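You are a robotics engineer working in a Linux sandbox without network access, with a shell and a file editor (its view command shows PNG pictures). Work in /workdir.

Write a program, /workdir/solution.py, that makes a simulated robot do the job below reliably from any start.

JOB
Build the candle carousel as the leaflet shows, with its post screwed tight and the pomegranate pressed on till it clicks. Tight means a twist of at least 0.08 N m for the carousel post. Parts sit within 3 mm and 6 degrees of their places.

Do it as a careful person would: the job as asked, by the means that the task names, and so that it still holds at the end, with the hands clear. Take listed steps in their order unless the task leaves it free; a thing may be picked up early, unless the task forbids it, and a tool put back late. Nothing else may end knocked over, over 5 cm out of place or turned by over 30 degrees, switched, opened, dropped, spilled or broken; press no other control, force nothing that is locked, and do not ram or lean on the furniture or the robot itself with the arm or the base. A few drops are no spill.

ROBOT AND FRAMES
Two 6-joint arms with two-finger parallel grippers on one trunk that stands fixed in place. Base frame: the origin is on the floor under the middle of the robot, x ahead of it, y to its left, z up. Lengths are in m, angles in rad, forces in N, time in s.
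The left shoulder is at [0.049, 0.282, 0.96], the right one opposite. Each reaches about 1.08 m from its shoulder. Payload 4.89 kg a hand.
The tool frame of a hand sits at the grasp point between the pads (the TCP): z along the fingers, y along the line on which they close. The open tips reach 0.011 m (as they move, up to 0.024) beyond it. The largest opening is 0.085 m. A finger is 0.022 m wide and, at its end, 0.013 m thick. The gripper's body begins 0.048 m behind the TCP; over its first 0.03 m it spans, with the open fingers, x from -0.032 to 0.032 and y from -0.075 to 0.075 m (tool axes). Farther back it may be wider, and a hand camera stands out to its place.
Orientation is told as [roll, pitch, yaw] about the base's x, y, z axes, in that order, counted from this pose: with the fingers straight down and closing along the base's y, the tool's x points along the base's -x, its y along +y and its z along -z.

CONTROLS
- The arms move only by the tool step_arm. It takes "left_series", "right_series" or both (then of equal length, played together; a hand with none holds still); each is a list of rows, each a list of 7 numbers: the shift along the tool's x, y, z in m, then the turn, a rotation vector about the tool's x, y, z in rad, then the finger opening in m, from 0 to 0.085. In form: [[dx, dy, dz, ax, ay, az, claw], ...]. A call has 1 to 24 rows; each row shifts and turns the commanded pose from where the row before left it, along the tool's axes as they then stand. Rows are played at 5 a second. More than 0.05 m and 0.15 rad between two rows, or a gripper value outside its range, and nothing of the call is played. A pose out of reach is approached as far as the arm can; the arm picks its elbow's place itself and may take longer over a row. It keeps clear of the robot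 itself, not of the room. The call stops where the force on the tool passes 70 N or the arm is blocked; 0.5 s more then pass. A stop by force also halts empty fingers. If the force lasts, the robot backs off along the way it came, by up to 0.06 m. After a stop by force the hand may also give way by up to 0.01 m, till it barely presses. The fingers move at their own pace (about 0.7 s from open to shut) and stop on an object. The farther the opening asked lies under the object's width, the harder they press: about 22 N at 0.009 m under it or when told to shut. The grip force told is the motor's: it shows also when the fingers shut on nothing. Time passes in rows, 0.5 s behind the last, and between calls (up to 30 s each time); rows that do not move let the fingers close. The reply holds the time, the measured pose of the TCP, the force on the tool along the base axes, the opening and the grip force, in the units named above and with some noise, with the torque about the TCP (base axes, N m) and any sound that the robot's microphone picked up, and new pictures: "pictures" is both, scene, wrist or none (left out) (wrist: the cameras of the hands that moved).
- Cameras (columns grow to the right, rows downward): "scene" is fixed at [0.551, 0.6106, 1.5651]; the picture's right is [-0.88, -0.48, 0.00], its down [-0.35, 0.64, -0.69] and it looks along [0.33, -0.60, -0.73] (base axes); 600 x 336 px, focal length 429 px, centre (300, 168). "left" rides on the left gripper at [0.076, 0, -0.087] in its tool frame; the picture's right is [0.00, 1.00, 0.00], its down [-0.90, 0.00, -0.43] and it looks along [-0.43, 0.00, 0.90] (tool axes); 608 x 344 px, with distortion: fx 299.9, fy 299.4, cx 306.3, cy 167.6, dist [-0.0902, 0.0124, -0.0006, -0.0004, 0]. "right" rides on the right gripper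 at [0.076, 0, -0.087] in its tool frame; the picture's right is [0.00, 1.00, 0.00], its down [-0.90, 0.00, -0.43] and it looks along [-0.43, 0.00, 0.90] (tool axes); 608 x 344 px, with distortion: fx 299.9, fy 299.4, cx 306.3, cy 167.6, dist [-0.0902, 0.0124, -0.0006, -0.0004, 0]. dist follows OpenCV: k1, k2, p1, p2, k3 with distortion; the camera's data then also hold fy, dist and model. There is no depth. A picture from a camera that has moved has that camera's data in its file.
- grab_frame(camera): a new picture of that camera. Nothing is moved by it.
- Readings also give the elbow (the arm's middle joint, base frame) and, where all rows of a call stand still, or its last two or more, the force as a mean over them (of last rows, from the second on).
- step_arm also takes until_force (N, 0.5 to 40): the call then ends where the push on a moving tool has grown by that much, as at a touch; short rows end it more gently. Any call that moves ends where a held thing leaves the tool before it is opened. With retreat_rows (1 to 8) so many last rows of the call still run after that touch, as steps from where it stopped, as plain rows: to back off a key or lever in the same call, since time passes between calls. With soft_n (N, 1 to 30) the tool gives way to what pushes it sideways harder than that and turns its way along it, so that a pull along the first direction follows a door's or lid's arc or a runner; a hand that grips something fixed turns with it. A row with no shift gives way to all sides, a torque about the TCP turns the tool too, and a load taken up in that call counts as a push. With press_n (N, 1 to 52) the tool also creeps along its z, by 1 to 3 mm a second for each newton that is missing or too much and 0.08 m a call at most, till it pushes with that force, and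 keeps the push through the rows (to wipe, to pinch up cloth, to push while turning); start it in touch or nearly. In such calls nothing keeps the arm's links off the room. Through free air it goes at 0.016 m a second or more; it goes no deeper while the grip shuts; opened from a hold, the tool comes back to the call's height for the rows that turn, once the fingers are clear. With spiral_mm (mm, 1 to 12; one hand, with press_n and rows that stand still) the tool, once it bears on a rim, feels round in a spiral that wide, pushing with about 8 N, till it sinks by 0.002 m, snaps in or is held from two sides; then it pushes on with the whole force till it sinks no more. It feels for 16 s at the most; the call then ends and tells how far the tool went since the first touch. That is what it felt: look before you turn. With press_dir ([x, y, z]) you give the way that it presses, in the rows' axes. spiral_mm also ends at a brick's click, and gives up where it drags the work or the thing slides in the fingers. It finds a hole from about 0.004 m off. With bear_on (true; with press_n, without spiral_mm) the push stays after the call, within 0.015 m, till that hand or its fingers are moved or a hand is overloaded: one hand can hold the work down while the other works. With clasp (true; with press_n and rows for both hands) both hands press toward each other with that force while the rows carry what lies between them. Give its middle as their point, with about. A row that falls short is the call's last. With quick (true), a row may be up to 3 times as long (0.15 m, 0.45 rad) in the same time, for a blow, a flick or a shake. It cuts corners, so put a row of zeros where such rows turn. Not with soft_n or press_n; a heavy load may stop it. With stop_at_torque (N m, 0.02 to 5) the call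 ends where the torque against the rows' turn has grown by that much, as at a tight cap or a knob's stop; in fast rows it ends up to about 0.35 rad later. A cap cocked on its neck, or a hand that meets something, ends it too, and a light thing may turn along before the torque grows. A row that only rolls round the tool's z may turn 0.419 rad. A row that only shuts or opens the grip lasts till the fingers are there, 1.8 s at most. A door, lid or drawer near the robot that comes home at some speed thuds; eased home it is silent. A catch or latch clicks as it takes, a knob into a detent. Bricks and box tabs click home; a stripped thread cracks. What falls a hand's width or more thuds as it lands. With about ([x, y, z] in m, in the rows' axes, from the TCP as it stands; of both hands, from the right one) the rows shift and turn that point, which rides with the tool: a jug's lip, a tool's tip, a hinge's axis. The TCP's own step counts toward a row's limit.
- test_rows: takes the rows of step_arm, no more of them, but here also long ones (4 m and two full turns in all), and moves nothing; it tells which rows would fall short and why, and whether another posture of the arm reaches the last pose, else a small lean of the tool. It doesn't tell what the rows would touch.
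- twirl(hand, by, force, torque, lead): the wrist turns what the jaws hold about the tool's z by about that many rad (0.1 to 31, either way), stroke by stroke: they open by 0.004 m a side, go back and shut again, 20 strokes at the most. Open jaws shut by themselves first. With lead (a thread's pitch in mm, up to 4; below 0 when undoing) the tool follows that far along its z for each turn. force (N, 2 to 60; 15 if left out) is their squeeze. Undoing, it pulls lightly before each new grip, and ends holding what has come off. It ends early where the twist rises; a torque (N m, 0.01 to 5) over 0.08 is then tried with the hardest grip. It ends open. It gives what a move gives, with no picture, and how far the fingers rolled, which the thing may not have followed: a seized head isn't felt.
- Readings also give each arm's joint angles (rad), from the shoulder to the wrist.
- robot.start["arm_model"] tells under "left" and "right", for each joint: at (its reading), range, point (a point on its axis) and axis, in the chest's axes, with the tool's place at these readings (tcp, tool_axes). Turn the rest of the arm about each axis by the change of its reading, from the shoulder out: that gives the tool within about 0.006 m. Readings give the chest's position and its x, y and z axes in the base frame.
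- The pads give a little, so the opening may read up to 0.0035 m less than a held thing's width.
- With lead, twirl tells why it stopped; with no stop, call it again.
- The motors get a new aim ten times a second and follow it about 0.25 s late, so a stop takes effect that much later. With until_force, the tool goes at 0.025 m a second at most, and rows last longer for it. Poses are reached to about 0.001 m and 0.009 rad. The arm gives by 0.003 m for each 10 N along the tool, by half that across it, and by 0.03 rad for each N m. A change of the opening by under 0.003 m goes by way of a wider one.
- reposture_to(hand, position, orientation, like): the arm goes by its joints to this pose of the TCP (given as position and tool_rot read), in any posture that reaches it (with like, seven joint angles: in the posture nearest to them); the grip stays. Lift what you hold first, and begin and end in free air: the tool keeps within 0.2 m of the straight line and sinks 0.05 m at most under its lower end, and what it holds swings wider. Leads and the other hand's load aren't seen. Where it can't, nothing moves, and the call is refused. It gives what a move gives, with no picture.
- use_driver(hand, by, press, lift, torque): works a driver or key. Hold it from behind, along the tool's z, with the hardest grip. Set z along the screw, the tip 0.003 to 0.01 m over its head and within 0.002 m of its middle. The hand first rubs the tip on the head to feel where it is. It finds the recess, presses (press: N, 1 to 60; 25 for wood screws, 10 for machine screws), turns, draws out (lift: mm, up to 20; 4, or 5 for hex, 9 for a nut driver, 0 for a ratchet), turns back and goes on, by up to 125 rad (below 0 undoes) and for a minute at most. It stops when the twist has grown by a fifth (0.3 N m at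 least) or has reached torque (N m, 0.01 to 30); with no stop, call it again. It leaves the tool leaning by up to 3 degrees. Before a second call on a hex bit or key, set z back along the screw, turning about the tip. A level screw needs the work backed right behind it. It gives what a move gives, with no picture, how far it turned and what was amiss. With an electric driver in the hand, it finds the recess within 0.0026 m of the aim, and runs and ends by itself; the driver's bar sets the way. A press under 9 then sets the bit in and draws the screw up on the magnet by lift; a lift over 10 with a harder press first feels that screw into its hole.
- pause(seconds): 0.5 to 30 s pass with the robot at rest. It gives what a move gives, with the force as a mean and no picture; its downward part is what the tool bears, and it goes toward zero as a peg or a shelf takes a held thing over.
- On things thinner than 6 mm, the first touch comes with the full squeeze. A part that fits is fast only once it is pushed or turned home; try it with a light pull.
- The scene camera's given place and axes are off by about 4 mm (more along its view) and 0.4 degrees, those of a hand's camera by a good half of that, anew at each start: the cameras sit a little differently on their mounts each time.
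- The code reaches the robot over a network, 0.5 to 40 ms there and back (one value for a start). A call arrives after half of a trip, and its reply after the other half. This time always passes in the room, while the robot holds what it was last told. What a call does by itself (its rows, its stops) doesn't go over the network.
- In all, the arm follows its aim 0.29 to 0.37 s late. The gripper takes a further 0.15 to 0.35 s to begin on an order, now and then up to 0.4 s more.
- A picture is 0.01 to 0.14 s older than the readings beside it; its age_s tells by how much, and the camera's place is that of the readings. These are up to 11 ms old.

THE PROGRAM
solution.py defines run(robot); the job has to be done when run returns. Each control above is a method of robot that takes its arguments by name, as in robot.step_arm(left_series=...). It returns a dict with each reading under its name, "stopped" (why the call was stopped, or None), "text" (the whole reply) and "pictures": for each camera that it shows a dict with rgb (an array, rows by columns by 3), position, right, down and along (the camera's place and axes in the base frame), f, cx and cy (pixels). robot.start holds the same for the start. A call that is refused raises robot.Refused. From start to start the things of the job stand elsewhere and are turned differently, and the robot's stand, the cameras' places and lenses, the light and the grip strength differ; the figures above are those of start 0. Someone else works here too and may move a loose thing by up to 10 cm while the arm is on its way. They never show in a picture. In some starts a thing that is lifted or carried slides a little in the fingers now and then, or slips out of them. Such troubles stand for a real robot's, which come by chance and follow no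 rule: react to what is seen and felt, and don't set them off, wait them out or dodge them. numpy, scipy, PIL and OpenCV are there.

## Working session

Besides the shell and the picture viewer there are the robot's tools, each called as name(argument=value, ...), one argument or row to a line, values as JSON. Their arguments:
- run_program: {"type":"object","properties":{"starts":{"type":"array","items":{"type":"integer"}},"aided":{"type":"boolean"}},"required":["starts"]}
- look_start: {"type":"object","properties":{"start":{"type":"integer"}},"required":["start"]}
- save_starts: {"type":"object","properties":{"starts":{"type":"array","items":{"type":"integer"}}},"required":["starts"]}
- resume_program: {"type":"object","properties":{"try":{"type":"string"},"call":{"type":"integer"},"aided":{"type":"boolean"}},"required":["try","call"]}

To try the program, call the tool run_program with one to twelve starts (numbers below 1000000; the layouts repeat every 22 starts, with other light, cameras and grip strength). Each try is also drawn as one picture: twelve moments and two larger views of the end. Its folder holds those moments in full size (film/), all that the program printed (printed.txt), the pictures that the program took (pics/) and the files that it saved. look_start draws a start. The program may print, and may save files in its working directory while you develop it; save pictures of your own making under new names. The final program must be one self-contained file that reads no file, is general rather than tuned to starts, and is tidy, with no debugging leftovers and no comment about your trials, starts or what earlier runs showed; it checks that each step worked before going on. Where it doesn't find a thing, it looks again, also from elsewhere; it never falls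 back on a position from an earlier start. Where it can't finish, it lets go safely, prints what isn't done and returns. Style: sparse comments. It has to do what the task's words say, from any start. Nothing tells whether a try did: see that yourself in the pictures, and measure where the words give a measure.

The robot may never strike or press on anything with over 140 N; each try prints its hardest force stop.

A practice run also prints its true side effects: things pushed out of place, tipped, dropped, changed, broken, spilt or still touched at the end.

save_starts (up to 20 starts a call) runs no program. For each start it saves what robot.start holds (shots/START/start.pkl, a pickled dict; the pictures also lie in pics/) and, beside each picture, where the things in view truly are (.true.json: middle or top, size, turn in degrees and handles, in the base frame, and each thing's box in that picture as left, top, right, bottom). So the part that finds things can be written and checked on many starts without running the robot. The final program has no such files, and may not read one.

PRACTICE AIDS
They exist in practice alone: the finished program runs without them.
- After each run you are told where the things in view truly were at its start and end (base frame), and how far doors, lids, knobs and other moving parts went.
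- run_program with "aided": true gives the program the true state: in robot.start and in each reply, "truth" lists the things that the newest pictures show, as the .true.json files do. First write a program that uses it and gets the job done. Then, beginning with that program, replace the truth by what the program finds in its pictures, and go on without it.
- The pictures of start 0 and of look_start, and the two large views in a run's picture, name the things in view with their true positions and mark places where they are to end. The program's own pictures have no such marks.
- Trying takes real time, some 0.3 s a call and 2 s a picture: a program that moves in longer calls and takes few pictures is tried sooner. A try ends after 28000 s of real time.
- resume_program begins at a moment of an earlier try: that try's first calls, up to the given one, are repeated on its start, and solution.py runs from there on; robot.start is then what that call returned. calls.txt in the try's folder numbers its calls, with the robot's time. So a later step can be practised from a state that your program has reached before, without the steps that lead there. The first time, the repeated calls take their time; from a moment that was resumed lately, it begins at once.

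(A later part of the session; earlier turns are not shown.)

```bash
cd /workdir; cat src/a_base.py src/b_shape.py src/c_parts.py
```

```text
"""Builds the candle carousel: post, tealights, hub, vanes, pomegranate."""
import functools
import itertools

import cv2
import numpy as np
from scipy.ndimage import map_coordinates
from scipy.spatial import ConvexHull, cKDTree
from scipy.spatial.transform import Rotation

MM = 1e-3
X, Y, Z = np.eye(3)
HANDS = ("left", "right")


# ---------------------------------------------------------------- poses

def unit(v):
    v = np.asarray(v, float)
    return v / np.maximum(np.linalg.norm(v, axis=-1, keepdims=True), 1e-12)


def rot(v):
    return Rotation.from_rotvec(v).as_matrix()


def rotvec(R):
    return Rotation.from_matrix(R).as_rotvec()


def pose(p=(0, 0, 0), R=np.eye(3)):
    p, R = np.asarray(p, float), np.asarray(R, float)
    T = np.zeros(np.broadcast_shapes(p.shape[:-1], R.shape[:-2]) + (4, 4))
    T[..., :3, :3], T[..., :3, 3], T[..., 3, 3] = R, p, 1
    return T


def turn(v):
    return pose(R=rot(v))


def inv(T):
    Rt = np.swapaxes(T[..., :3, :3], -1, -2)
    return pose(-(Rt @ T[..., :3, 3:])[..., 0], Rt)


def apply(T, points):
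    """Points (N, 3) or one point carried by one pose or by a stack of poses."""
    points = np.asarray(points, float)
    if points.ndim == 1:
        return T[..., :3, :3] @ points + T[..., :3, 3]
    return points @ np.swapaxes(T[..., :3, :3], -1, -2) + T[..., None, :3, 3]


def align(a, b):
    """The least rotation that takes direction a to direction b."""
    axis = np.cross(a, b)
    angle = np.arctan2(np.linalg.norm(axis), np.dot(a, b))
    if np.linalg.norm(axis) < 1e-9:
        axis = np.cross(a, X if abs(a[0]) < 0.9 else Y)
    return rot(unit(axis) * angle)


def between(a, b):
    return np.arccos(np.clip(np.sum(unit(a) * unit(b), -1), -1, 1))


def gap(A, B):
    """Distance and angle between two poses."""
    return np.linalg.norm(A[:3, 3] - B[:3, 3]), np.linalg.norm(rotvec(A[:3, :3].T @ B[:3, :3]))


def blend(A, B, t):
    t = np.asarray(t, float)[:, None]
    return pose(A[:3, 3] + t * (B[:3, 3] - A[:3, 3]), A[:3, :3] @ rot(t * rotvec(A[:3, :3].T @ B[:3, :3])))


def circle(count):
    return np.arange(count) * 2 * np.pi / count


# ---------------------------------------------------------------- shapes (given in mm)

NONE, RED, GREEN, WHITE, WOOD, BRASS, WALNUT, METAL, DARK, MAT, BLACK, OTHER = range(12)


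def prism(outline, low, high, axis=2):
    outline = np.asarray(outline, float)
    return np.vstack([np.insert(outline, axis, level, axis=1) for level in (low, high)]) * MM


def box(x0, x1, y0, y1, z0, z1):
    return prism([(x0, y0), (x1, y0), (x1, y1), (x0, y1)], z0, z1)


def lathe(*profile, sides=32):
    a = circle(sides)
    grow = 1 + (np.pi / sides) ** 2 / 3
    return np.vstack([np.c_[grow * r * np.cos(a), grow * r * np.sin(a), np.full(sides, z)]
                      for r, z in profile]) * MM


class Shape:
    """Convex solids, each given as (corners, colour) or as (corners, colour, solid it is a hole in)."""

    def __init__(self, solids):
        self.solids = solids
        self.colour = np.array([s[1] for s in solids])
        self.holes = [(k, s[2]) for k, s in enumerate(solids) if len(s) > 2]
        self.corners = np.vstack([s[0] for s in solids])
        planes, ends, sides, self.first = [], [], [], []
        seen = 0
        for solid in solids:
            hull = ConvexHull(solid[0])
            _, keep, face = np.unique(hull.equations.round(6) + 0.0, axis=0, return_index=True, return_inverse=True)
            face = face.ravel() + len(planes)
            self.first.append(len(planes))
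            planes += list(hull.equations[keep])
            i, k = np.nonzero(face[:, None] < face[hull.neighbors])
            ends.append(np.c_[hull.simplices[i, (k + 1) % 3], hull.simplices[i, (k + 2) % 3]] + seen)
            sides.append(np.c_[face[i], face[hull.neighbors[i, k]]])
            seen += len(solid[0])
        self.planes, self.ends, self.sides = np.array(planes), np.vstack(ends), np.vstack(sides)
        normals = self.planes[self.sides, :3]
        self.sharp = between(normals[:, 0], normals[:, 1]) > 0.6
        self.centre = (self.corners.min(0) + self.corners.max(0)) / 2
        self.half = self.corners.max(0) - self.centre
        self.radius = np.linalg.norm(self.corners - self.centre, axis=1).max()

    def distance(self, points):
        """A lower bound of each point's distance from the shape, negative inside."""
        each = np.maximum.reduceat(points @ self.planes[:, :3].T + self.planes[:, 3], self.first, axis=-1)
        for hole, solid in self.holes:
            each[..., solid] = np.maximum(each[..., solid], -each[..., hole])
            each[..., hole] = np.inf
        return each.min(-1)

    def clearance(self, T, points, cap):
        """The least distance of the points from the shape at each of a stack of poses, up to `cap`."""
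        least = np.full(len(T), cap)
        centres = apply(T, self.centre)
        reach = self.radius + cap
        points = points[((points > centres.min(0) - reach) & (points < centres.max(0) + reach)).all(1)]
        local = apply(inv(T).astype(np.float32), points)
        index, which = np.nonzero((np.abs(local - self.centre) < self.half + cap).all(-1))
        local = local[index, which]
        for (corners, colour, *parent), planes in zip(self.solids, np.split(self.planes, self.first[1:])):
            near = ((local > corners.min(0) - cap) & (local < corners.max(0) + cap)).all(1)
            if near.any() and not parent:
                np.minimum.at(least, index[near], (local[near] @ planes[:, :3].T + planes[:, 3]).max(1))
        return least

    def cloud(self, spacing):
        """Points on the shape, about `spacing` apart, corners and edges first."""
        a, b = self.corners[self.ends.T]
        steps = np.ceil(2 * np.linalg.norm(b - a, axis=1) / spacing).astype(int)
        points = [self.corners] + [np.linspace(p, q, n + 1) for p, q, n in zip(a, b, steps)]
        for corners, *_ in self.solids:
            for p, q, r in corners[ConvexHull(corners).simplices]:
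                steps = int(max(np.linalg.norm(q - p), np.linalg.norm(r - p)) * 2 / spacing) + 2
                points.append(np.linspace(p, np.linspace(q, r, steps), steps).reshape(-1, 3))
        points = np.vstack(points)
        points = points[np.unique(np.floor(points / spacing), axis=0, return_index=True)[1]]
        return points[np.abs(self.distance(points)) < 0.3 * MM]

    def samples(self, count):
        """Points, normals and colours on the visible faces, equally many of each colour."""
        rng, found = np.random.default_rng(0), []
        for corners, colour, *parent in self.solids:
            if parent and colour != DARK:
                continue
            hull = ConvexHull(corners)
            a, b, c = corners[hull.simplices].transpose(1, 0, 2)
            area = np.linalg.norm(np.cross(b - a, c - a), axis=1)
            face = rng.choice(len(area), int(area.sum() / MM ** 2 / 4), p=area / area.sum())
            points = np.einsum("nk,nkj->nj", rng.dirichlet((1, 1, 1), len(face)), corners[hull.simplices[face]])
            normals = hull.equations[face, :3]
            depth = self.distance(points - 0.003 * MM * normals)
            seen = depth > 0.005 * MM if parent else np.abs(depth + 0.003 * MM) < 0.002 * MM
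            found.append(np.c_[points, normals, np.full(len(face), colour)][seen])
        found = rng.permutation(np.vstack(found))
        found = np.vstack([found[found[:, 6] == colour][:count] for colour in set(self.colour)])
        return found[:, :3], found[:, 3:6], found[:, 6].astype(int)

    def cast(self, origin, rays):
        """Distance and colour of what each ray meets first."""
        slope = (rays @ self.planes[:, :3].T).astype(np.float32)
        slope[np.abs(slope) < 1e-9] = 1e-9
        t = -(self.planes[:, :3] @ origin + self.planes[:, 3]).astype(np.float32) / slope
        enter = np.maximum.reduceat(np.where(slope < 0, t, -np.inf), self.first, axis=1)
        leave = np.minimum.reduceat(np.where(slope > 0, t, np.inf), self.first, axis=1)
        colour = np.tile(self.colour, (len(rays), 1))
        for hole, solid in self.holes:
            inside = (enter[:, hole] <= enter[:, solid]) & (enter[:, solid] < leave[:, hole])
            enter[inside, solid] = leave[inside, hole]
            colour[inside, solid] = self.colour[hole]
            enter[:, hole] = np.inf
        enter[(enter >= leave) | (enter < 0)] = np.inf
        nearest, every = enter.argmin(1), np.arange(len(rays))
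        distance = enter[every, nearest]
        return distance, np.where(np.isfinite(distance), colour[every, nearest], NONE)

    def outline(self, origin, spacing):
        """Points along the creases and the silhouette, as corner pairs and fractions."""
        front = (self.planes[:, :3] @ origin + self.planes[:, 3] > 0)[self.sides]
        ends = self.ends[(front[:, 0] != front[:, 1]) | (front[:, 0] & self.sharp)]
        length = np.linalg.norm(self.corners[ends[:, 0]] - self.corners[ends[:, 1]], axis=1)
        total = np.cumsum(length)
        marks = np.arange(spacing / 2, total[-1], spacing)
        edge = np.searchsorted(total, marks)
        return ends[edge], (1 - (total[edge] - marks) / length[edge])[:, None]

# ---------------------------------------------------------------- the robot's hand and the parts

PIXEL = np.array([-0.5, -0.5])
OPEN = 0.085
CAMERA = pose((0.076, 0, -0.087), rot(-0.445 * Y) @ rot(np.pi / 2 * Z))


def fingertip(width):
    """How far the tips reach beyond the TCP."""
    return np.sqrt(0.0572 ** 2 - (width / 2 - 0.0054) ** 2) - 0.0325


@functools.lru_cache(None)
def gripper(millimetres, corner=0.1):
    h, tip = millimetres / 2, fingertip(millimetres * MM) / MM
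    pad = [(-11, tip - 37.5), (11, tip - 37.5)] + [
        (s * (11 - corner + corner * np.cos(a)), tip - corner + corner * np.sin(a)) for a in circle(12)[:4] for s in (1, -1)]
    finger = [(h + 6.5, tip - 37.5), (h + 13, tip - 37.5), (h + 13, tip - 11), (h + 10.5, tip - 7.3), (h + 6.5, tip - 7.3)]
    knuckle = [(h + 1, tip - 38), (h + 12, tip - 37), (h + 33, tip - 46), (h + 33, tip - 57), (h + 1, tip - 52)]
    link = [(h + 1, tip - 46), (h + 15, tip - 46), (22, -78), (5, -78)]
    side = [(prism(pad, h, h + 1.4, 1), BLACK), (prism(pad, h + 1.4, h + 6.5, 1), METAL),
            (prism(finger, -7.3, 7.3, 0), BLACK), (prism(knuckle, -14, 14, 0), OTHER), (prism(link, -20, 20, 0), OTHER),
            (box(-15, 15, 58, 76, -98, -33), OTHER), (box(-15, 15, 30, 70, -98, -72), OTHER)]
    return Shape(side + [(corners * (1, -1, 1), colour) for corners, colour in side] + [
        (lathe((32, -62), (43, -80), (43, -200), sides=10), OTHER), (box(-62, -30, -20, 20, -150, -92), OTHER),
        (apply(CAMERA, box(-17, 17, -17, 17, -34, 2)), OTHER), (box(30, 90, -10, 10, -140, -105), OTHER)])


def blade(radius, inset):
    a = np.linspace(-1, 1, 9) * np.radians(18)
    outline = [(31.3 + inset, s * (10.2 - inset)) for s in (1, -1)] + list(
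        zip(radius * np.cos(a), (radius - 3 * inset) * np.sin(a)))
    return apply(BLADE, prism(outline, inset - 1, 1 - inset))


BLADE = pose((0, 0, 3.9 * MM), rot(np.radians(25) * X))
VANE = Shape([(prism([(12, 0), (50, 0), (50, 16), (46, 20), (16, 20), (12, 16)], -1.4, 1.4, 1), WOOD),
              (box(12, 24, -1.4, 1.4, -13, 0.01), WOOD),
              (blade(79, 0), RED), (blade(83.7, 0.01), WHITE), (blade(90.1, 0.02), GREEN)])
HUB = Shape([(lathe((28, 0), (28, 18)), WOOD), (lathe((2.8, -0.01), (2.8, 18.01), sides=10), DARK, 0)]
            + [(box(11.7, 24.4, -1.8, 1.8, 4, 18.01) @ rot(a * Z).T, DARK, 0) for a in circle(6)])
POST = Shape([(lathe((7.9, 1), (7.9, 124), sides=20), WALNUT), (lathe((8, 0), (8, 14), sides=20), BRASS),
              (lathe((8, 121), (8, 125), sides=20), BRASS), (lathe((2.4, 124), (2.4, 152), (0.5, 156), sides=10), METAL)])
TEALIGHT = Shape([(lathe((19, 0), (19, 16)), METAL), (lathe((18.25, 15), (18.25, 16.05)), RED)])
BALL = np.linspace(-1.35, 1.35, 10)
FINIAL = Shape([(lathe(*zip(13.8 * np.cos(BALL), 33.7 + 12.7 * np.sin(BALL)), sides=20), RED),
                (lathe((6.3, 0), (6.3, 9), (4.5, 23), sides=16), BRASS), (lathe((3, 44), (4.5, 52), sides=8), RED)])
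RINGS = 52 * MM * np.c_[np.cos(circle(4) + np.pi / 4), np.sin(circle(4) + np.pi / 4), np.zeros(4)]
FOOT = Shape([(lathe((77, -18), (77, 0), sides=48), WHITE), (lathe((2.8, -1), (2.8, 11), sides=10), BRASS)]
             + [(lathe((23.5, -1), (23.5, 5), sides=24) + c, BRASS) for c in RINGS]
             + [(lathe((20.3, -2), (20.3, 5.01), sides=24) + c, BRASS, 2 + k) for k, c in enumerate(RINGS)])
FIXTURES = [(box(-119, 39, s * 182 - 11, s * 182 + 11, -1, 20), WOOD) for s in (1, -1)] + [
    (box(92, 128, -18, 18, -1, 24), WOOD)]
BOARD = Shape([(box(-155, 155, -350, 350, -1, 0), MAT)] + FIXTURES)
LEAFLET = Shape([(prism([(0, 0), (193, 0), (120, 265)], -210, 210, 1), WHITE)])
```

```bash
cd /workdir; cat src/d_vision.py src/e_find.py
```

```text
# ---------------------------------------------------------------- pictures

EDGE_NOISE = 0.5


def ramp(v, low, high):
    return np.clip((v - low) / (high - low), 0, 1)


def colour_maps(rgb):
    """How well each pixel suits each colour class, from 0 to 1."""
    log = np.log(cv2.GaussianBlur(rgb, (0, 0), 0.6) + 4)
    a, b = log[..., 0] - log[..., 1], log[..., 1] - log[..., 2]
    light = log.max(-1)
    plain = ramp(np.abs(a), 0.2, 0.1) * ramp(np.abs(b), 0.24, 0.14)
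    maps = np.ones((OTHER + 1,) + a.shape, np.float32)
    maps[RED] = ramp(a - 1.2 * np.maximum(b, 0), 0.17, 0.42) * ramp(a, 0.22, 0.4)
    maps[GREEN] = ramp(-a, 0.08, 0.25) * ramp(b, -0.02, 0.12)
    maps[WHITE] = ramp(np.abs(a), 0.22, 0.1) * ramp(b, 0.33, 0.2) * ramp(b, -0.06, 0.02) * ramp(light, 4.0, 4.5)
    maps[BRASS] = ramp(b - np.maximum(a, 0.05), 0.13, 0.28) * ramp(a, -0.12, -0.02)
    maps[WOOD] = ramp(a + b, 0.13, 0.27) * ramp(a, 0.0, 0.08) * ramp(b, 0.03, 0.12) * ramp(a - b, 0.3, 0.15)
    maps[WALNUT] = ramp(a, 0.14, 0.26) * ramp(b, 0.03, 0.15) * ramp(a - b, 0.42, 0.25) * ramp(light, 5.05, 4.75)
    maps[METAL] = plain
    maps[MAT] = ramp(a + b, 0.16, 0.06) * ramp(a + b, -0.35, -0.25) * ramp(np.abs(a), 0.22, 0.14) * ramp(light, 3.9, 4.4)
    around = cv2.morphologyEx(light, cv2.MORPH_CLOSE, np.ones((13, 13), np.uint8))
    maps[DARK] = ramp(around - light, 0.1, 0.35)
    maps[BLACK] = ramp(light, 4.8, 4.3)
    return maps


class View:
    """A picture with its camera; `cover` lists (shape, pose) of what may stand in front."""

    def __init__(self, picture, T, cover=()):
        self.rgb = np.asarray(picture["rgb"], np.float32)
        self.T = T
        self.focal = np.array([picture["f"], picture.get("fy", picture["f"])])
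        self.middle = np.array([picture["cx"], picture["cy"]]) + PIXEL
        self.lens = np.array(picture.get("dist", np.zeros(5)), float)
        self.size = np.array(self.rgb.shape[1::-1])
        self.cover = list(cover)
        self.maps = colour_maps(self.rgb)
        self.clear = np.ones(self.rgb.shape[:2], bool)
        if self.cover:
            pixels = np.stack(np.meshgrid(*(np.arange(2, n, 4) for n in self.size)), -1)
            hidden = self.covered(self.rays(pixels.reshape(-1, 2)), np.full(pixels.size // 2, np.inf))
            hidden = cv2.dilate(hidden.reshape(pixels.shape[:2]).astype(np.uint8), np.ones((3, 3), np.uint8))
            self.clear = cv2.resize(hidden, tuple(self.size), interpolation=cv2.INTER_NEAREST) == 0

    @property
    def eye(self):
        return self.T[:3, 3]

    def distort(self, q):
        k1, k2, p1, p2, k3 = self.lens
        x, y = q[..., 0], q[..., 1]
        r = np.minimum(x * x + y * y, 2.5)
        return np.stack([x * k + 2 * p1 * x * y + p2 * (r + 2 * x * x),
                         y * k + p1 * (r + 2 * y * y) + 2 * p2 * x * y], -1)

    def project(self, points):
        q = (points - self.eye) @ self.T[:3, :3]
        return self.distort(np.clip(q[..., :2] / np.maximum(q[..., 2:], 1e-4), -3, 3)) * self.focal + self.middle

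    def rays(self, pixels):
        goal = (np.asarray(pixels, float) - self.middle) / self.focal
        q = goal.copy()
        for _ in range(6):
            q += goal - self.distort(q)
        return unit(np.concatenate([q, np.ones(q.shape[:-1] + (1,))], -1)) @ self.T[:3, :3].T

    def onto(self, pixels, height):
        rays = self.rays(pixels)
        return self.eye + rays * (height - self.eye[2]) / np.minimum(rays[..., 2:], -1e-3)

    def inside(self, pixels, margin=0):
        return ((pixels >= margin) & (pixels <= self.size - 1 - margin)).all(-1)

    def sample(self, pixels):
        flat = pixels.reshape(-1, 2).T[::-1]
        planes = [map_coordinates(self.rgb[..., c], flat, order=1, mode="nearest") for c in range(3)]
        return np.stack(planes, -1).reshape(pixels.shape[:-1] + (3,))

    def cell(self, pixels):
        u, v = np.moveaxis(np.clip(pixels + 0.5, 0, self.size - 1).astype(int), -1, 0)
        return v, u

    def shows(self, pixels):
        return self.inside(pixels) & self.clear[self.cell(pixels)]

    def suits(self, colour, pixels):
        return self.maps[(colour, *self.cell(pixels))]

    def cast(self, shape, T, rays):
        return shape.cast(apply(inv(T), self.eye), rays @ T[:3, :3])

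    def covered(self, rays, distance, cover=()):
        hidden = np.zeros(len(rays), bool)
        for shape, T in [*self.cover, *cover]:
            to = apply(T, shape.centre) - self.eye
            near = ~hidden & (np.linalg.norm(np.cross(rays, to), axis=1) < shape.radius)
            if near.any():
                hidden[near] = self.cast(shape, T, rays[near])[0] < distance[near]
        return hidden


def match_edges(view, shape, T, reach, cover=(), step=4.0):
    """Pairs the visible edges of a shape with the edges found within `reach` pixels of them."""
    origin = apply(inv(T), view.eye)
    ends, t = shape.outline(origin, step * np.linalg.norm(origin - shape.centre) / view.focal[0])
    a, b = shape.corners[ends[:, 0]], shape.corners[ends[:, 1]]
    points = a + t * (b - a)
    at = view.project(apply(T, points))
    along = view.project(apply(T, points + 1e-4 * unit(b - a))) - at
    distance = np.linalg.norm(points - origin, axis=1)
    keep = view.inside(at, 3) & (np.linalg.norm(along, axis=1) * distance > 2.5e-5 * view.focal[0])
    ends, t, points, at, along, distance = (v[keep] for v in (ends, t, points, at, unit(along), distance))
    if not len(at):
        return None
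    normal = along[:, ::-1] * (1, -1)
    probes = view.rays(at[:, None] + normal[:, None] * np.array([-2, -0.15, 0.15, 2])[:, None]).reshape(-1, 3)
    depth, colour = (v.reshape(-1, 4) for v in view.cast(shape, T, probes))
    keep = np.abs(depth[:, 1:3] - distance[:, None]).min(1) < 3 * MM
    keep &= (colour[:, 0] == colour[:, 1]) & (colour[:, 2] == colour[:, 3]) & (colour != OTHER).all(1)
    keep &= (colour[:, 1] != colour[:, 2])
    keep &= ~view.covered(probes, np.repeat(distance, 4), cover).reshape(-1, 4).any(1)
    if keep.sum() < 3:
        return None
    ends, t, points, at, along, normal, colour = (v[keep] for v in (ends, t, points, at, along, normal, colour))

    offsets = np.arange(-reach - 2, reach + 2.1, 0.5)
    line = at[:, None] + normal[:, None] * offsets[:, None]
    profile = sum(view.sample(line + k * along[:, None]) for k in (-1, 0, 1)) / 3
    change = np.linalg.norm(profile[:, 6:-2] - profile[:, 2:-6], axis=-1)
    one, other = colour[:, 1:2], colour[:, 2:3]
    score = change / (change + 12)
    for own, facing, beside in ((one, other, line[:, :-8]), (other, one, line[:, 8:])):
        fits = np.where(own == NONE, 1 - 0.7 * view.suits(facing, beside), view.suits(own, beside))
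        score = score * (0.1 + 0.9 * fits)
    peak = (change >= np.roll(change, 1, 1)) & (change >= np.roll(change, -1, 1))
    peak[:, [0, -1]] = False
    offsets = offsets[4:-4]
    best = np.clip((peak * score * np.exp(-0.5 * (offsets / reach) ** 2)).argmax(1), 1, len(offsets) - 2)
    every = np.arange(len(at))
    left, top, right = (change[every, best + k] for k in (-1, 0, 1))
    shift = offsets[best] + 0.5 * np.clip((right - left) / np.maximum(2 * (2 * top - left - right), 1e-3), -1, 1)
    return dict(view=view, ends=ends, t=t, points=points, normal=normal, found=at + normal * shift[:, None],
                weight=(peak * score)[every, best], colour=colour[:, 1:3])


def misfit(match, points):
    return ((match["view"].project(points) - match["found"]) * match["normal"]).sum(-1)


def nudge(T, centre, step):
    """T shifted by step[:3] and turned by step[3:] about `centre`, all in outer axes."""
    R = rot(step[..., 3:])
    return pose(centre + step[..., :3] - R @ centre, R) @ T


def spread(shift, tilt, axes=np.eye(3)):
    """Covariance of a pose from its standard deviations along and about some axes."""
    R = np.kron(np.eye(2), axes)
    return R @ np.diag(np.r_[np.ones(3) * shift, np.ones(3) * tilt] ** 2) @ R.T


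def fit(shape, T, views, cover, doubt, reaches=(6, 4, 2.5, 2, 2), anchor=None):
    """Lays a shape's edges on those in the pictures.

    Gives the pose, its covariance, and the share and the number of the edge points that were found."""
    anchor = T if anchor is None else anchor
    prior = np.linalg.inv(doubt)
    for reach in reaches:
        matches = [m for m in (match_edges(view, shape, T, reach, cover) for view in views) if m]
        if not matches:
            return T, doubt, 0.0, 0
        centre = apply(T, shape.centre)
        r, J = [], []
        for m in matches:
            points = apply(T, m["points"])
            r.append(misfit(m, points))
            slope = np.stack([misfit(m, points + 1e-5 * e) - r[-1] for e in (X, Y, Z)], 1) / 1e-5
            J.append(np.c_[slope, np.cross(points - centre, slope)])
        r, J, weight = np.concatenate(r), np.vstack(J), np.concatenate([m["weight"] for m in matches])
        off = np.r_[centre - apply(anchor, shape.centre), rotvec(T[:3, :3] @ anchor[:3, :3].T)]
        step = np.zeros(6)
        for _ in range(5):
            w = weight / (1 + ((r + J @ step) / (reach / 4)) ** 2) / EDGE_NOISE ** 2
            known = (J.T * w) @ J + prior
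            step = -np.linalg.solve(known, (J.T * w) @ r + prior @ off)
        T = nudge(T, centre, step)
    found = ramp(weight, 0.08, 0.3) * ramp(np.abs(r + J @ step), 1.2, 0.5)
    return T, np.linalg.inv(known), found.sum() / (len(found) + 2), found.sum()

# ---------------------------------------------------------------- finding things

DESK_GUESS = 0.739
MAT_SIZE = np.array([0.155, 0.35])
MAT_HEIGHT = 0.009
BACK_WALL, SIDE_WALL = 0.4, -0.6
FIXTURE_CLOUD = Shape(FIXTURES).cloud(4 * MM)
RNG = np.random.default_rng(1)


class Kind:
    """A sort of part: its shape, the colour or disc by which it is spotted and how it tends to lie."""

    def __init__(self, name, shape, count, key, rests, disc=None):
        self.name, self.shape, self.count, self.key, self.disc = name, shape, count, key, disc
        self.rests = Rotation.from_euler("xy", rests, degrees=True).as_matrix()
        self.cloud = shape.cloud(max(3 * MM, shape.radius / 18))
        self.points, self.normals, self.colours = shape.samples(30)
        self.mark = self.points[self.colours == key].mean(0) if key else None


class Thing:
    def __init__(self, kind, T, doubt=spread(0.003, 0.05)):
        self.kind, self.shape, self.T, self.doubt = kind, kind.shape, T, doubt
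        self.seat = None
        self.held = None
        self.failures = 0

    @property
    def centre(self):
        return apply(self.T, self.shape.centre)


FOOTS = Kind("foot", FOOT, 1, None, [(0, 0)], (0.077, 0.018))
POSTS = Kind("post", POST, 1, WALNUT, [(0, 0), (0, 90)])
TEALIGHTS = Kind("tealight", TEALIGHT, 4, RED, [(0, 0), (0, 0), (0, 90), (0, 180)], (0.019, 0.016))
HUBS = Kind("hub", HUB, 1, None, [(0, 0), (0, 0), (0, 90), (0, 180)], (0.028, 0.018))
VANES = Kind("vane", VANE, 6, GREEN, [(-25, 12), (-25, 12), (-22, 5), (0, 4)])
FINIALS = Kind("pomegranate", FINIAL, 1, RED, [(0, 0), (0, 77)])
LEAFLETS = Kind("leaflet", LEAFLET, 1, None, [(0, 0)])


def grid(centre, half, step):
    x, y = (c + np.arange(-h, h, step) for c, h in zip(centre, half))
    return np.stack(np.broadcast_arrays(x[:, None], y, centre[2]), -1)


def peaks(score, count, apart):
    top = score >= cv2.dilate(score, np.ones((apart, apart), np.uint8))
    where = np.argwhere(top)
    return where[np.argsort(-score[top])[:count]]


def blobs(view, colour, area):
    """Rays to the middles of the patches of one colour."""
    mask = ((view.maps[colour] > 0.5) & view.clear).astype(np.uint8)
    _, _, stats, middles = cv2.connectedComponentsWithStats(mask)
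    order = [k for k in np.argsort(-stats[:, 4]) if k and stats[k, 4] >= area]
    return view.rays(middles[order]) if order else []


def discs(view, radius, places, step):
    """Rays to the most nearly round outlines of one radius in a level plane."""
    pixels = view.project(places)
    seen = cv2.erode(view.shows(pixels).astype(np.uint8), np.ones((5, 5), np.uint8))
    flat = np.log(view.sample(pixels) + 10)
    slope = np.gradient(flat, axis=0) + 1j * np.gradient(flat, axis=1)
    edge = (slope ** 2).sum(-1)
    edge = edge / (np.abs(edge) + 0.003) * seen
    span = np.arange(-int(radius / step) - 3, int(radius / step) + 4)
    offset = span[:, None] + 1j * span
    ring = np.exp(-0.5 * (np.abs(offset) - radius / step) ** 2)
    ring = ring / ring.sum() * np.exp(2j * np.angle(offset))
    score = cv2.filter2D(edge.real, -1, ring.real) + cv2.filter2D(edge.imag, -1, ring.imag)
    return [unit(places[i, j] - view.eye) for i, j in peaks(score, 8, 9) if score[i, j] > 0.25]


def colour_score(kind, T, views):
    """How well the pictures show a part's colours at each of a stack of poses."""
    points, normals = apply(T, kind.points), kind.normals @ np.swapaxes(T[:, :3, :3], 1, 2)
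    total, weight = 0, 2
    for view in views:
        pixels = view.project(points)
        facing = np.clip(2 * (unit(view.eye - points) * normals).sum(-1), 0, 1) * view.shows(pixels)
        total, weight = total + (facing * view.suits(kind.colours, pixels)).sum(1), weight + facing.sum(1)
    return total / weight


class World:
    def __init__(self):
        self.board = None
        self.things = []

    def all(self, kind):
        return [thing for thing in self.things if thing.kind is kind]

    def cover(self, *without):
        return [(BOARD, self.board)] + [(t.shape, t.T) for t in self.things if t not in without]

    def floor(self, points):
        on_mat = (np.abs(apply(inv(self.board), points)[..., :2]) < MAT_SIZE + 2 * MM).all(-1)
        return self.board[2, 3] - MAT_HEIGHT * ~on_mat

    def on_desk(self, points):
        x, y, _ = np.moveaxis(apply(inv(self.board), points), -1, 0)
        return (x > -0.21) & (x < 0.41) & (y > -0.62) & (y < 0.45)

    def find_board(self, views):
        step = 0.006
        places = grid((0.8, 0, DESK_GUESS), (0.6, 0.8), step)
        total, count = 0, 1e-3
        for view in views:
            pixels = view.project(places)
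            total = total + view.shows(pixels) * (view.suits(MAT, pixels) - view.suits(WOOD, pixels))
            count = count + view.shows(pixels)
        plan, best = total / count, (0, None)
        for yaw in np.radians(np.arange(-88, 90, 2)):
            local = grid((0, 0, 0.002), (0.42, 0.42), step) @ rot(yaw * Z)
            outside = (np.abs(local[..., :2]) - MAT_SIZE).max(-1)
            mask = np.where(outside < 0, 0.3 + 0.7 * (outside > -0.03), -1.0 * (outside < 0.03))
            racks = (np.abs(np.abs(local[..., 1]) - 0.182) < 0.011) & (np.abs(local[..., 0] + 0.04) < 0.08)
            mask[racks] = -2
            score = cv2.filter2D(plan, -1, mask / np.abs(mask).sum(), borderType=cv2.BORDER_CONSTANT)
            if score.max() > best[0]:
                best = score.max(), pose(places.reshape(-1, 3)[score.argmax()], rot(yaw * Z))
        if best[0] < 0.2:
            return False
        T, _, share, _ = fit(BOARD, best[1], views, (), spread(0.02, (1e-4, 1e-4, 0.05)), (12, 8, 5, 3, 2))
        if share > 0.3:
            self.board = T
        return share > 0.3

    def find_leaflet(self, views):
        face = np.array([(0.45 * h, y, h) for h in (0.008, 0.03, 0.06) for y in np.linspace(-0.2, 0.2, 21)])
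        beside = np.array([(-0.01, y, 0) for y in np.linspace(-0.22, 0.22, 21)]
                          + [(x, s * y, 0) for x in (0, 0.01, 0.02) for y in (0.22, 0.23, 0.24) for s in (1, -1)])
        T = self.board @ pose(grid((0.2, 0, -MAT_HEIGHT), (0.06, 0.25), 0.005).reshape(-1, 3))
        score = 0
        for view in views:
            for points, sign in ((face, -1), (beside, 1)):
                pixels = view.project(apply(T, points))
                score = score + (sign * view.shows(pixels) * (view.suits(WOOD, pixels) - 0.5)).sum(1)
        T, _, share, _ = fit(LEAFLET, T[score.argmax()], views, (), spread((0.01, 0.01, 1e-4), (1e-4, 1e-4, 0.04)))
        self.things = [t for t in self.things if t.kind is not LEAFLETS] + [Thing(LEAFLETS, T)]
        return share > 0.2

    def explained(self, view, ray):
        """Whether a ray meets a thing that is known already."""
        fan = unit(ray + 0.012 * np.array([X, -X, Y, -Y, 0 * X]))
        return view.covered(fan, np.full(5, np.inf), self.cover()[1:]).sum() > 2

    def guess(self, kind, view, ray, views, lifts):
        """Poses in which a part on this ray would show its colours best."""
        count = 700
        R = rot(RNG.uniform(0, 7, (count, 1)) * Z) @ rot(RNG.normal(0, 0.06, (count, 3)))
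        R = R @ kind.rests[RNG.integers(len(kind.rests), size=count)]
        if kind is not FOOTS:
            R[:count // 2] = Rotation.random(count // 2, RNG).as_matrix()
        mark = R @ (kind.shape.centre if kind.mark is None else kind.mark)
        if kind.disc:
            mark = R @ kind.shape.centre + R[:, :, 2] * R[:, 2:, 2] * kind.disc[1] / 2 if kind.key is None else mark
        ground = self.floor(view.eye + ray * (self.board[2, 3] + 0.01 - view.eye[2]) / ray[2])
        lowest = (R[:, 2] @ kind.shape.corners[::3].T).min(1)
        height = ground + mark[:, 2] - lowest + RNG.choice(lifts, count)
        T = pose(view.eye + ray * ((height - view.eye[2]) / ray[2])[:, None] - mark, R)
        start = apply(T, kind.shape.centre)
        score = colour_score(kind, T, views)
        for keep, size in ((20, 1), (10, 0.7), (6, 0.45), (6, 0.3)):
            best = np.repeat(np.argsort(-score)[:keep], 300 // keep)
            T, start = T[best], start[best]
            noise = RNG.normal(0, size, (300, 6)) * (np.arange(300) % (300 // keep) > 0)[:, None]
            centre = apply(T, kind.shape.centre)
            tilt = np.array([0.15, 0.15, 0.15]) if kind is not FOOTS else np.array([0, 0, 0.1])
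            T = pose(centre + 3 * MM * noise[:, :3], rot(noise[:, 3:] * tilt)) @ pose(-centre) @ T
            strayed = np.linalg.norm(apply(T, kind.shape.centre) - start, axis=1)
            score = colour_score(kind, T, views) - 0.03 * (strayed / 0.01) ** 2
        return T[score.argmax()], score.max()

    def search(self, kinds, views, lifts=(0, 0, 0, 0.005, 0.012, 0.02), blanks=False):
        """Adds the parts that the pictures show and that aren't known yet, likeliest first."""
        found = []
        for view in views:
            for seed_kind in kinds:
                rays = list(blobs(view, seed_kind.key, 12)) if seed_kind.key else []
                if seed_kind.disc and (blanks or not seed_kind.key):
                    radius, height = seed_kind.disc
                    step = radius / 14
                    below = view.onto(view.size * (0.5, 0.4), self.board[2, 3] + height - 3 * MM)
                    rays += discs(view, radius, grid(below, (0.3, 0.42), step), step)
                for ray in rays:
                    spot = view.eye + ray * (self.board[2, 3] + 0.01 - view.eye[2]) / min(ray[2], -1e-3)
                    if not self.on_desk(spot) or self.explained(view, ray):
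                        continue
                    seeing = [v for v in views if v.inside(v.project(spot), -20)]
                    seeing = sorted(seeing, key=lambda v: np.linalg.norm(v.eye - spot) * (v is not view))[:4]
                    rivals = [k for k in kinds if k.key == seed_kind.key and (k.key or k is seed_kind)]
                    tried = [self.test(k, *self.guess(k, view, ray, seeing, lifts), seeing) for k in rivals]
                    thing = max(tried, key=lambda t: t.merit)
                    if thing.merit > 0.35:
                        self.things.append(thing)
                        found.append(thing)
        return found

    def test(self, kind, T, score, views):
        thing = Thing(kind, T)
        thing.merit = 0
        if score > 0.4:
            doubt = spread(0.005, 0.15) if kind is not FOOTS else spread((0.005, 0.005, 0.001), (0.001, 0.001, 0.1))
            thing.T, thing.doubt, share, count = fit(kind.shape, T, views, self.cover(), doubt, (5, 4, 3, 2, 2))
            corners = apply(thing.T, kind.shape.corners)
            sunk = (self.floor(corners) - corners[:, 2]).max()
            thing.merit = share * colour_score(kind, thing.T[None], views)[0] * ramp(count, 8, 20) * (sunk < 0.006)
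            thing.info = share, score, count, sunk
        return thing
```

```bash
cd /workdir; cat src/f_arm.py src/g_plan.py; cat ex/s1.py ex/dev.py ex/fake.py truth.py mont.py
```

```text
# ---------------------------------------------------------------- arms

UPPER_ARM, FOREARM, OFFSET, WRIST, TOOL = 0.425, 0.392, 0.134, 0.1, 0.242
LINK_RADIUS = 0.058
DOWN = np.diag([-1.0, 1.0, -1.0])


def dot(a, b):
    return (a * b).sum(-1)


def heading(angle):
    return np.stack([np.cos(angle), np.sin(angle), 0 * angle], -1)


class Trouble(Exception):
    """A step didn't go as planned; the text says what was seen or felt."""


class Arm:
    def __init__(self, robot, hand, readings):
        self.robot, self.hand, self.readings = robot, hand, readings
        self.side = 1 if hand == "left" else -1
        chest = pose(readings["chest position"], np.array(readings["chest axes"]).T)
        self.base = apply(chest, readings["arm_model"][hand]["point"][0])
        self.rest = pose(self.base + (0.38, -self.side * OFFSET, 0.12), DOWN)
        self.aim = self.T
        self.claw = OPEN
        self.camera = CAMERA
        self.held = None
        self.busy = True
        self.heard = ""

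    @property
    def T(self):
        R = Rotation.from_euler("xyz", self.readings[self.hand + "_tool_rot"]).as_matrix()
        return pose(self.readings[self.hand + "_position"], R @ DOWN)

    @property
    def width(self):
        return self.readings[self.hand + "_gripper_width"]

    @property
    def force(self):
        return np.array(self.readings[self.hand + "_contact_force"])

    def joints(self, T):
        """Joint angles for tool poses, and their room to the limits (below 0: out of reach, from 1: ample)."""
        x, z = T[..., :3, 0], T[..., :3, 2]
        wrist = T[..., :3, 3] - TOOL * z - self.base
        swing = np.arctan2(wrist[..., 1], wrist[..., 0]) + self.side * np.arcsin(
            OFFSET / np.maximum(np.hypot(wrist[..., 0], wrist[..., 1]), OFFSET))
        u, v = heading(swing), heading(swing + np.pi / 2)
        a = unit(np.cross(z, v))
        ahead, up = dot(wrist - WRIST * a, u), (wrist - WRIST * a)[..., 2]
        reach = np.hypot(ahead, up)
        elbow = np.arccos(np.clip((reach ** 2 - UPPER_ARM ** 2 - FOREARM ** 2) / (2 * UPPER_ARM * FOREARM), -1, 1))
        shoulder = np.arctan2(ahead, up) - np.arctan2(FOREARM * np.sin(elbow), UPPER_ARM + FOREARM * np.cos(elbow))
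        pitch, lean = np.arctan2(-a[..., 2], dot(a, u)), np.arcsin(np.clip(dot(z, v), -1, 1))
        roll = np.arctan2(dot(x, np.cross(z, a)), -dot(x, a))
        room = np.min([(0.808 - reach) / 0.03, (reach - 0.22) / 0.05, (3.0 - np.abs(roll)) / 0.25,
                       (1.2 - np.abs(lean)) / 0.3, (1.5 - np.abs(pitch)) / 0.3], axis=0)
        return np.stack([swing, shoulder, elbow, pitch, lean, roll], -1), room

    def skeleton(self, q):
        """Tool poses for joint angles, with the centres of balls that fill forearm and wrist."""
        swing, shoulder, elbow, pitch, lean, roll = np.moveaxis(q[..., None], -2, 0)
        u, v = heading(swing[..., 0]), heading(swing[..., 0] + np.pi / 2)
        bend = self.base + UPPER_ARM * (np.sin(shoulder) * u + np.cos(shoulder) * Z)
        end = bend + FOREARM * (np.sin(shoulder + elbow) * u + np.cos(shoulder + elbow) * Z)
        a = np.cos(pitch) * u - np.sin(pitch) * Z
        z = np.cos(lean) * np.cross(v, a) + np.sin(lean) * v
        x = np.sin(roll) * np.cross(z, a) - np.cos(roll) * a
        inner = end - self.side * OFFSET * v
        wrist = inner + WRIST * a
        balls = [*np.linspace(bend, end, 7), (end + inner) / 2, inner, (inner + wrist) / 2, wrist]
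        return pose(wrist + TOOL * z, np.stack([x, np.cross(z, x), z], -1)), np.stack(balls, -2)

    def note(self, reply):
        self.readings.update(reply)
        self.heard += "".join(line for line in reply["text"].splitlines() if line.startswith("heard"))
        return reply

    def play(self, poses, picture=False, **options):
        """Plays one row for each pose; tells why it was stopped, or None."""
        steps = inv(np.array([self.aim, *poses[:-1]])) @ np.array(poses)
        rows = [[*map(float, step[:3, 3]), *map(float, rotvec(step[:3, :3])), float(self.claw)] for step in steps]
        for first in range(0, len(rows), 24):
            if picture and first + 24 >= len(rows):
                options["pictures"] = "wrist"
            reply = self.note(self.robot.step_arm(**{self.hand + "_series": rows[first:first + 24]}, **options))
            if reply["stopped"]:
                self.aim = self.T
                return reply["stopped"]
        self.aim = poses[-1]
        return None

    def line(self, T, step=0.02, start=None):
        start = self.aim if start is None else start
        distance, angle = gap(start, T)
        count = int(max(distance / step, angle / 0.1)) + 1
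        return list(blend(start, T, np.arange(1, count + 1) / count))

    def go(self, poses, picture=False, **options):
        stopped = self.play(poses, picture, **options)
        distance, angle = gap(self.T, self.aim)
        if stopped or distance > 0.008 or angle > 0.05:
            self.aim = self.T
            raise Trouble(f"the {self.hand} hand didn't get there: {stopped or 'it fell short'}")

    def settle(self, T, within, axis=Z, tries=6):
        """Corrects the pose till the tool is on the line through T along `axis`."""
        for _ in range(tries):
            if np.linalg.norm(np.cross(self.T[:3, 3] - T[:3, 3], axis)) < within and gap(self.T, T)[1] < 0.012:
                break
            self.aim = self.T
            if gap(self.T, T)[1] < 0.012:
                T = pose(T[:3, 3], self.T[:3, :3])
            self.go(self.line(T))
        self.aim = self.T

    def feel(self, shift, force, step=0.004):
        """Moves straight by `shift` till the push has grown by `force`; tells whether it touched."""
        stopped = self.play(self.line(pose(shift) @ self.aim, step), until_force=force)
        if stopped and "as much as was asked" not in stopped:
            raise Trouble(stopped)
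        return bool(stopped)

    def set_claw(self, width):
        self.claw = float(np.clip(width, 0, OPEN))
        self.play([self.aim] * 2)

    def view(self):
        """The picture that came with the last move."""
        cover = [(gripper(round(self.width / MM)), self.T)]
        return View(self.readings["pictures"][self.hand], self.T @ self.camera, cover)

    def look(self, poses=()):
        last = poses[-1] if len(poses) else self.aim
        self.go([*poses, last, last], picture=True)
        return self.view()

    def calibrate(self, pictures):
        """Finds the camera's true seat from where its pictures show the open fingers."""
        views = [View(picture, CAMERA) for picture in pictures]
        T, _, share, _ = fit(gripper(85.2, 5.1), np.eye(4), views, (), spread(0.003, 0.003), (14, 10, 6, 3, 2, 2))
        if share > 0.6:
            self.camera = inv(T) @ CAMERA
        return share > 0.6

# ---------------------------------------------------------------- planning

HOVER = 0.055


def raised(T, height):
    return pose(np.multiply.outer(height, Z)) @ T


def backed(T, distance):
    return T @ pose(np.multiply.outer(distance, -Z))


class Space:
    """The room round one arm as it is now, with some things left out."""

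    def __init__(self, world, arm, other, without=()):
        self.world, self.arm = world, arm
        clouds = [apply(t.T, t.kind.cloud) for t in world.things if t not in without and t.held is None]
        self.points = np.vstack([apply(world.board, FIXTURE_CLOUD), *clouds])
        self.tree = cKDTree(self.points)
        T, balls = other.skeleton(other.joints(other.T if other.busy else other.rest)[0])
        self.other = np.vstack([balls, apply(T, np.outer((0, -0.08, -0.16), Z))])

    def room_gap(self, points):
        local = apply(inv(self.world.board), points)
        walls = np.minimum(BACK_WALL - local[..., 0], local[..., 1] - SIDE_WALL)
        return np.minimum(points[..., 2] - self.world.floor(points), walls).min(-1)

    def clearance(self, T, claw, load=None, cap=0.02):
        """Free distance round hand, arm and load at each pose; below 0 where it touches or can't reach."""
        q, room = self.arm.joints(T)
        least = np.full(len(T), -1.0)
        T, q = T[room > 0], q[room > 0]
        if len(T):
            hand, balls = gripper(round(claw / MM)), self.arm.skeleton(q)[1]
            gaps = [hand.clearance(T, self.points, cap), self.room_gap(apply(T, hand.corners)),
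                    self.tree.query(balls, distance_upper_bound=0.1)[0].min(1) - LINK_RADIUS - 0.005,
                    self.room_gap(balls) - LINK_RADIUS]
            own = np.concatenate([balls, apply(T, np.outer((0, -0.08, -0.16), Z))], 1)
            gaps.append(np.linalg.norm(own[:, :, None] - self.other, axis=-1).min((1, 2)) - 0.19)
            if load:
                shape, inside = load
                gaps += [shape.clearance(T @ inside, self.points, cap), self.room_gap(apply(T @ inside, shape.corners))]
            least[room > 0] = np.min(gaps, axis=0)
        return least

    def leg(self, a, b, fine=1):
        """Poses along the straight way between two sets of joint angles."""
        T = self.arm.skeleton(np.linspace(a, b, 9))[0]
        steps = np.array([gap(A, B) for A, B in zip(T, T[1:])]) / (0.046, 0.14)
        return self.arm.skeleton(np.linspace(a, b, fine * (int(8 * steps.max()) + 1) + 1))[0][1:]

    def route(self, goal, claw, load=None):
        """Rows of poses from the arm's aim to the goal that keep clear of everything, or None."""
        ends = np.array([self.arm.aim, goal])
        slack = self.clearance(ends, claw, load)
        inward = unit((self.arm.base - ends[:, :3, 3]) * (1, 1, 0))
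        ways = []
        for T, direction in zip(ends, inward):
            shifts = [up * Z + back * direction for up in (0.04, 0.09, 0.15, 0.22, 0.29) for back in (0, 0.07, 0.16)
                      if T[2, 3] + up < 1.14]
            vias = pose(np.reshape(shifts, (-1, 3))) @ T
            vias = vias[self.clearance(vias, claw, load) > 0.019] if len(vias) else vias
            ways.append([[], *[[q] for q in self.arm.joints(vias)[0]]])
        first, last = self.arm.joints(ends)[0]
        middles = [[]] + [[np.r_[(first[0] + last[0]) / 2, shoulder, elbow, 0, 0, (first[5] + last[5]) / 2]]
                          for shoulder, elbow in ((0.25, 1.55), (-0.2, 1.9))]
        chains = [np.array([first, *a, *m, *b, last]) for a in ways[0] for b in ways[1] for m in middles]
        pace = np.array([16, 16, 12, 7, 7, 7])
        known = {}

        def free(a, b):
            key = a.tobytes() + b.tobytes()
            if key not in known:
                T = self.leg(a, b, 3)
                away = np.linalg.norm(T[:, None, :3, 3] - ends[:, :3, 3], axis=-1)
                need = np.minimum((np.minimum(slack, 0.8 * slack) - 0.001 + 0.25 * away).min(1), 0.018)
                known[key] = all((self.clearance(T[k::3], claw, load) > need[k::3]).all() for k in (2, 0, 1))
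            return known[key]

        for chain in sorted(chains, key=lambda c: (np.linalg.norm(np.diff(c, axis=0) * pace, axis=1) + 1).sum()):
            if all(free(a, b) for a, b in zip(chain, chain[1:])):
                legs = [self.leg(a, b) for a, b in zip(chain, chain[1:])]
                return [T for leg in legs for T in (*leg, leg[-1])][:-1]
        return None

    def viewpoints(self, point, distance, cover):
        """Tool poses from which the hand's camera has a clear sight of a point, handiest first."""
        R = np.array([rot(yaw * Z) @ DOWN @ rot(pitch * Y) for yaw in circle(12) for pitch in (0.3, 0, -0.3, -0.6)])
        sight = R @ CAMERA[:3, :3] @ unit((0, -0.2, 1))
        T = pose(point - distance * sight - R @ CAMERA[:3, 3], R)
        q, room = self.arm.joints(T)
        cost = np.abs(q - self.arm.joints(self.arm.aim)[0]).max(1) + 3 * (1 + sight[:, 2]) - np.minimum(room, 1)
        for k in np.argsort(cost):
            eye = point - distance * sight[k]
            if self.clearance(T[k:k + 1], self.arm.claw)[0] > 0.019 and not any(
                    shape.cast(apply(inv(P), eye), sight[k:k + 1] @ P[:3, :3])[0] < distance - 0.04 for shape, P in cover):
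                yield T[k]

import pickle
def run(robot):
    R=dict(robot.start); A=[Arm(robot,h,R) for h in HANDS]; log=[]
    def keep(a): log.append(dict(cam=a.hand,pic=R['pictures'][a.hand],read={k:v for k,v in R.items() if k not in('pictures','text')}))
    for a in A: a.calibrate([R['pictures'][a.hand]]); keep(a)
    V=[a.view() for a in A]; W=World(); W.find_board(V); W.find_leaflet(V)
    W.things+=[Thing(POSTS,W.board@pose((0.11,0,0)))]
    for a,o in (A[::-1],A):
        S=Space(W,a,o)
        for f,l in ((-0.07,0.3),(0.15,0.31),(0.15,0.1),(-0.07,0.1)):
            p=apply(W.board,(f,l*a.side,0))
            for T in S.viewpoints(p,0.36,W.cover()):
                r=S.route(T,OPEN)
                if r: break
            else: print('no view',a.hand,f,l); continue
            a.look(r); keep(a)
        a.go(S.route(a.rest,OPEN)); a.busy=False
    pickle.dump(log,open('log.pkl','wb'))
import sys,pickle,glob,time,json,os
os.environ.setdefault('OPENBLAS_NUM_THREADS','1')
sys.path.insert(0,'/workdir')
for _f in sorted(glob.glob('/workdir/src/[a-y]_*.py')): exec(compile(open(_f).read(),_f,'exec'))
from mont import mont
np.set_printoptions(precision=3,suppress=True,linewidth=170)
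def given(pic):
    u,_,v=np.linalg.svd(np.array([pic[k] for k in ("right","down","along")]).T); return pose(pic["position"],u@v)
def toolpose(read,h): return pose(read[h+'_position'],Rotation.from_euler('xyz',read[h+'_tool_rot']).as_matrix()@np.diag([-1.,1,-1]))
def dots(im,view,shape,T,zoom=1,org=(0,0),cover=(),reach=2,size=16,step=3.0):
    m=match_edges(view,shape,T,reach,cover,step)
    if m:
        P=view.project(apply(T,m['points'])); r=misfit(m,apply(T,m['points']))
        for p,w,e in zip(P,m['weight'],r):
            cv2.circle(im,tuple((((p-org+0.5)*zoom-0.5)*16).round().astype(int)),size,(255,0,0) if w<0.15 else (0,255,255) if abs(e)>0.6 else (0,255,0),-1,cv2.LINE_AA,4)
def full(view,zoom=1): return cv2.resize(view.rgb[...,::-1].astype(np.uint8),None,fx=zoom,fy=zoom,interpolation=cv2.INTER_CUBIC)
def draw(view,shape,T,size=170,zoom=3,cover=(),reach=2):
    c=view.project(apply(T,shape.centre)); org=(c-size/2).round()
    im=cv2.resize(cv2.getRectSubPix(view.rgb[...,::-1].astype(np.uint8),(size,size),tuple(org+(size-1)/2)),None,fx=zoom,fy=zoom,interpolation=cv2.INTER_CUBIC)
    dots(im,view,shape,T,zoom,org,cover,reach); return im
def wire(im,view,shape,T,zoom=1,col=(0,255,0)):
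    o=apply(inv(T),view.eye); e,t=shape.outline(o,0.003); a,b=shape.corners[e.T]; P=apply(T,a+t*(b-a))
    P=P[((P-view.eye)@view.T[:3,2])>0.01]
    for p in view.project(P):
        if abs(p).max()<2000: cv2.circle(im,tuple(((p+0.5)*zoom).astype(int)),1,col,-1)
def padmount(pics):
    V=[View(p,CAMERA) for p in pics]
    T,c,q,n=fit(gripper(85.2,5.1),np.eye(4),V,(),spread(0.003,0.003),(14,10,6,3,2,2))
    return inv(T)@CAMERA,q
def load(run):
    L=pickle.load(open(f'/workdir/runs/{run}/log.pkl','rb')); return L
class Fake:
    class Refused(Exception): pass
    def __init__(s,n):
        s.start=pickle.load(open(f'/workdir/shots/{n}/start.pkl','rb')); s.T={h:toolpose(s.start,h) for h in HANDS}; s.t=0; s.w={h:0.085 for h in HANDS}
    def step_arm(s,left_series=None,right_series=None,**k):
        o=dict(stopped=None,text='',pictures=s.start['pictures'])
        for h,rows in (('left',left_series),('right',right_series)):
            for r in rows or []:
                assert np.linalg.norm(r[:3])<=0.05 and np.linalg.norm(r[3:6])<=0.15,r
                s.T[h]=s.T[h]@pose(r[:3],rot(r[3:6])); s.t+=0.2
            o[h+'_position']=list(s.T[h][:3,3]); o[h+'_tool_rot']=list(Rotation.from_matrix(s.T[h][:3,:3]@DOWN).as_euler('xyz'))
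            if rows: print(h,len(rows),s.T[h][:3,3],np.round(o[h+'_tool_rot'],2))
        s.t+=0.5; return o
import json,sys,pickle
def things(s):
    out=[]
    for c in ['scene','left','right']:
        for t in json.load(open(f'/workdir/shots/{s}/pics/000_{c}.true.json'))['things']:
            if not any(t['name']==o['name'] and t['centre']==o['centre'] for o in out): out.append(t)
    return sorted(out,key=lambda t:t['name'])
if __name__=='__main__':
  for s in map(int,sys.argv[1:]):
    st=pickle.load(open(f'/workdir/shots/{s}/start.pkl','rb'))
    print('START',s,st['left_position'],st['left_tool_rot'],st['right_position'],st['right_tool_rot'],st['chest position'])
    for t in things(s): print('  ',t['name'][:12],t['centre'],t['yaw'],t['tilt'],t['size'] if s==0 else '', {k:v for k,v in t.items() if k not in('name','centre','yaw','tilt','size','box','foot_top_z')} or '')
import sys,cv2,numpy as np
def mont(ims,out,cols=2,scale=1.0,labels=None):
    ims=[cv2.resize(i,None,fx=scale,fy=scale,interpolation=cv2.INTER_CUBIC if scale>1 else cv2.INTER_AREA) for i in ims]
    h=max(i.shape[0] for i in ims); w=max(i.shape[1] for i in ims)
    rows=(len(ims)+cols-1)//cols; M=np.zeros((rows*h,cols*w,3),np.uint8)
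    for k,i in enumerate(ims):
        y,x=k//cols*h,k%cols*w; M[y:y+i.shape[0],x:x+i.shape[1]]=i
        if labels: cv2.putText(M,str(labels[k]),(x+3,y+14),0,0.5,(0,255,255),1)
    cv2.imwrite(out,M)
if __name__=='__main__':
    mont([cv2.imread(f) for f in sys.argv[4:]],sys.argv[1],int(sys.argv[2]),float(sys.argv[3]),[f.split('/')[-1][:-4] for f in sys.argv[4:]])
```

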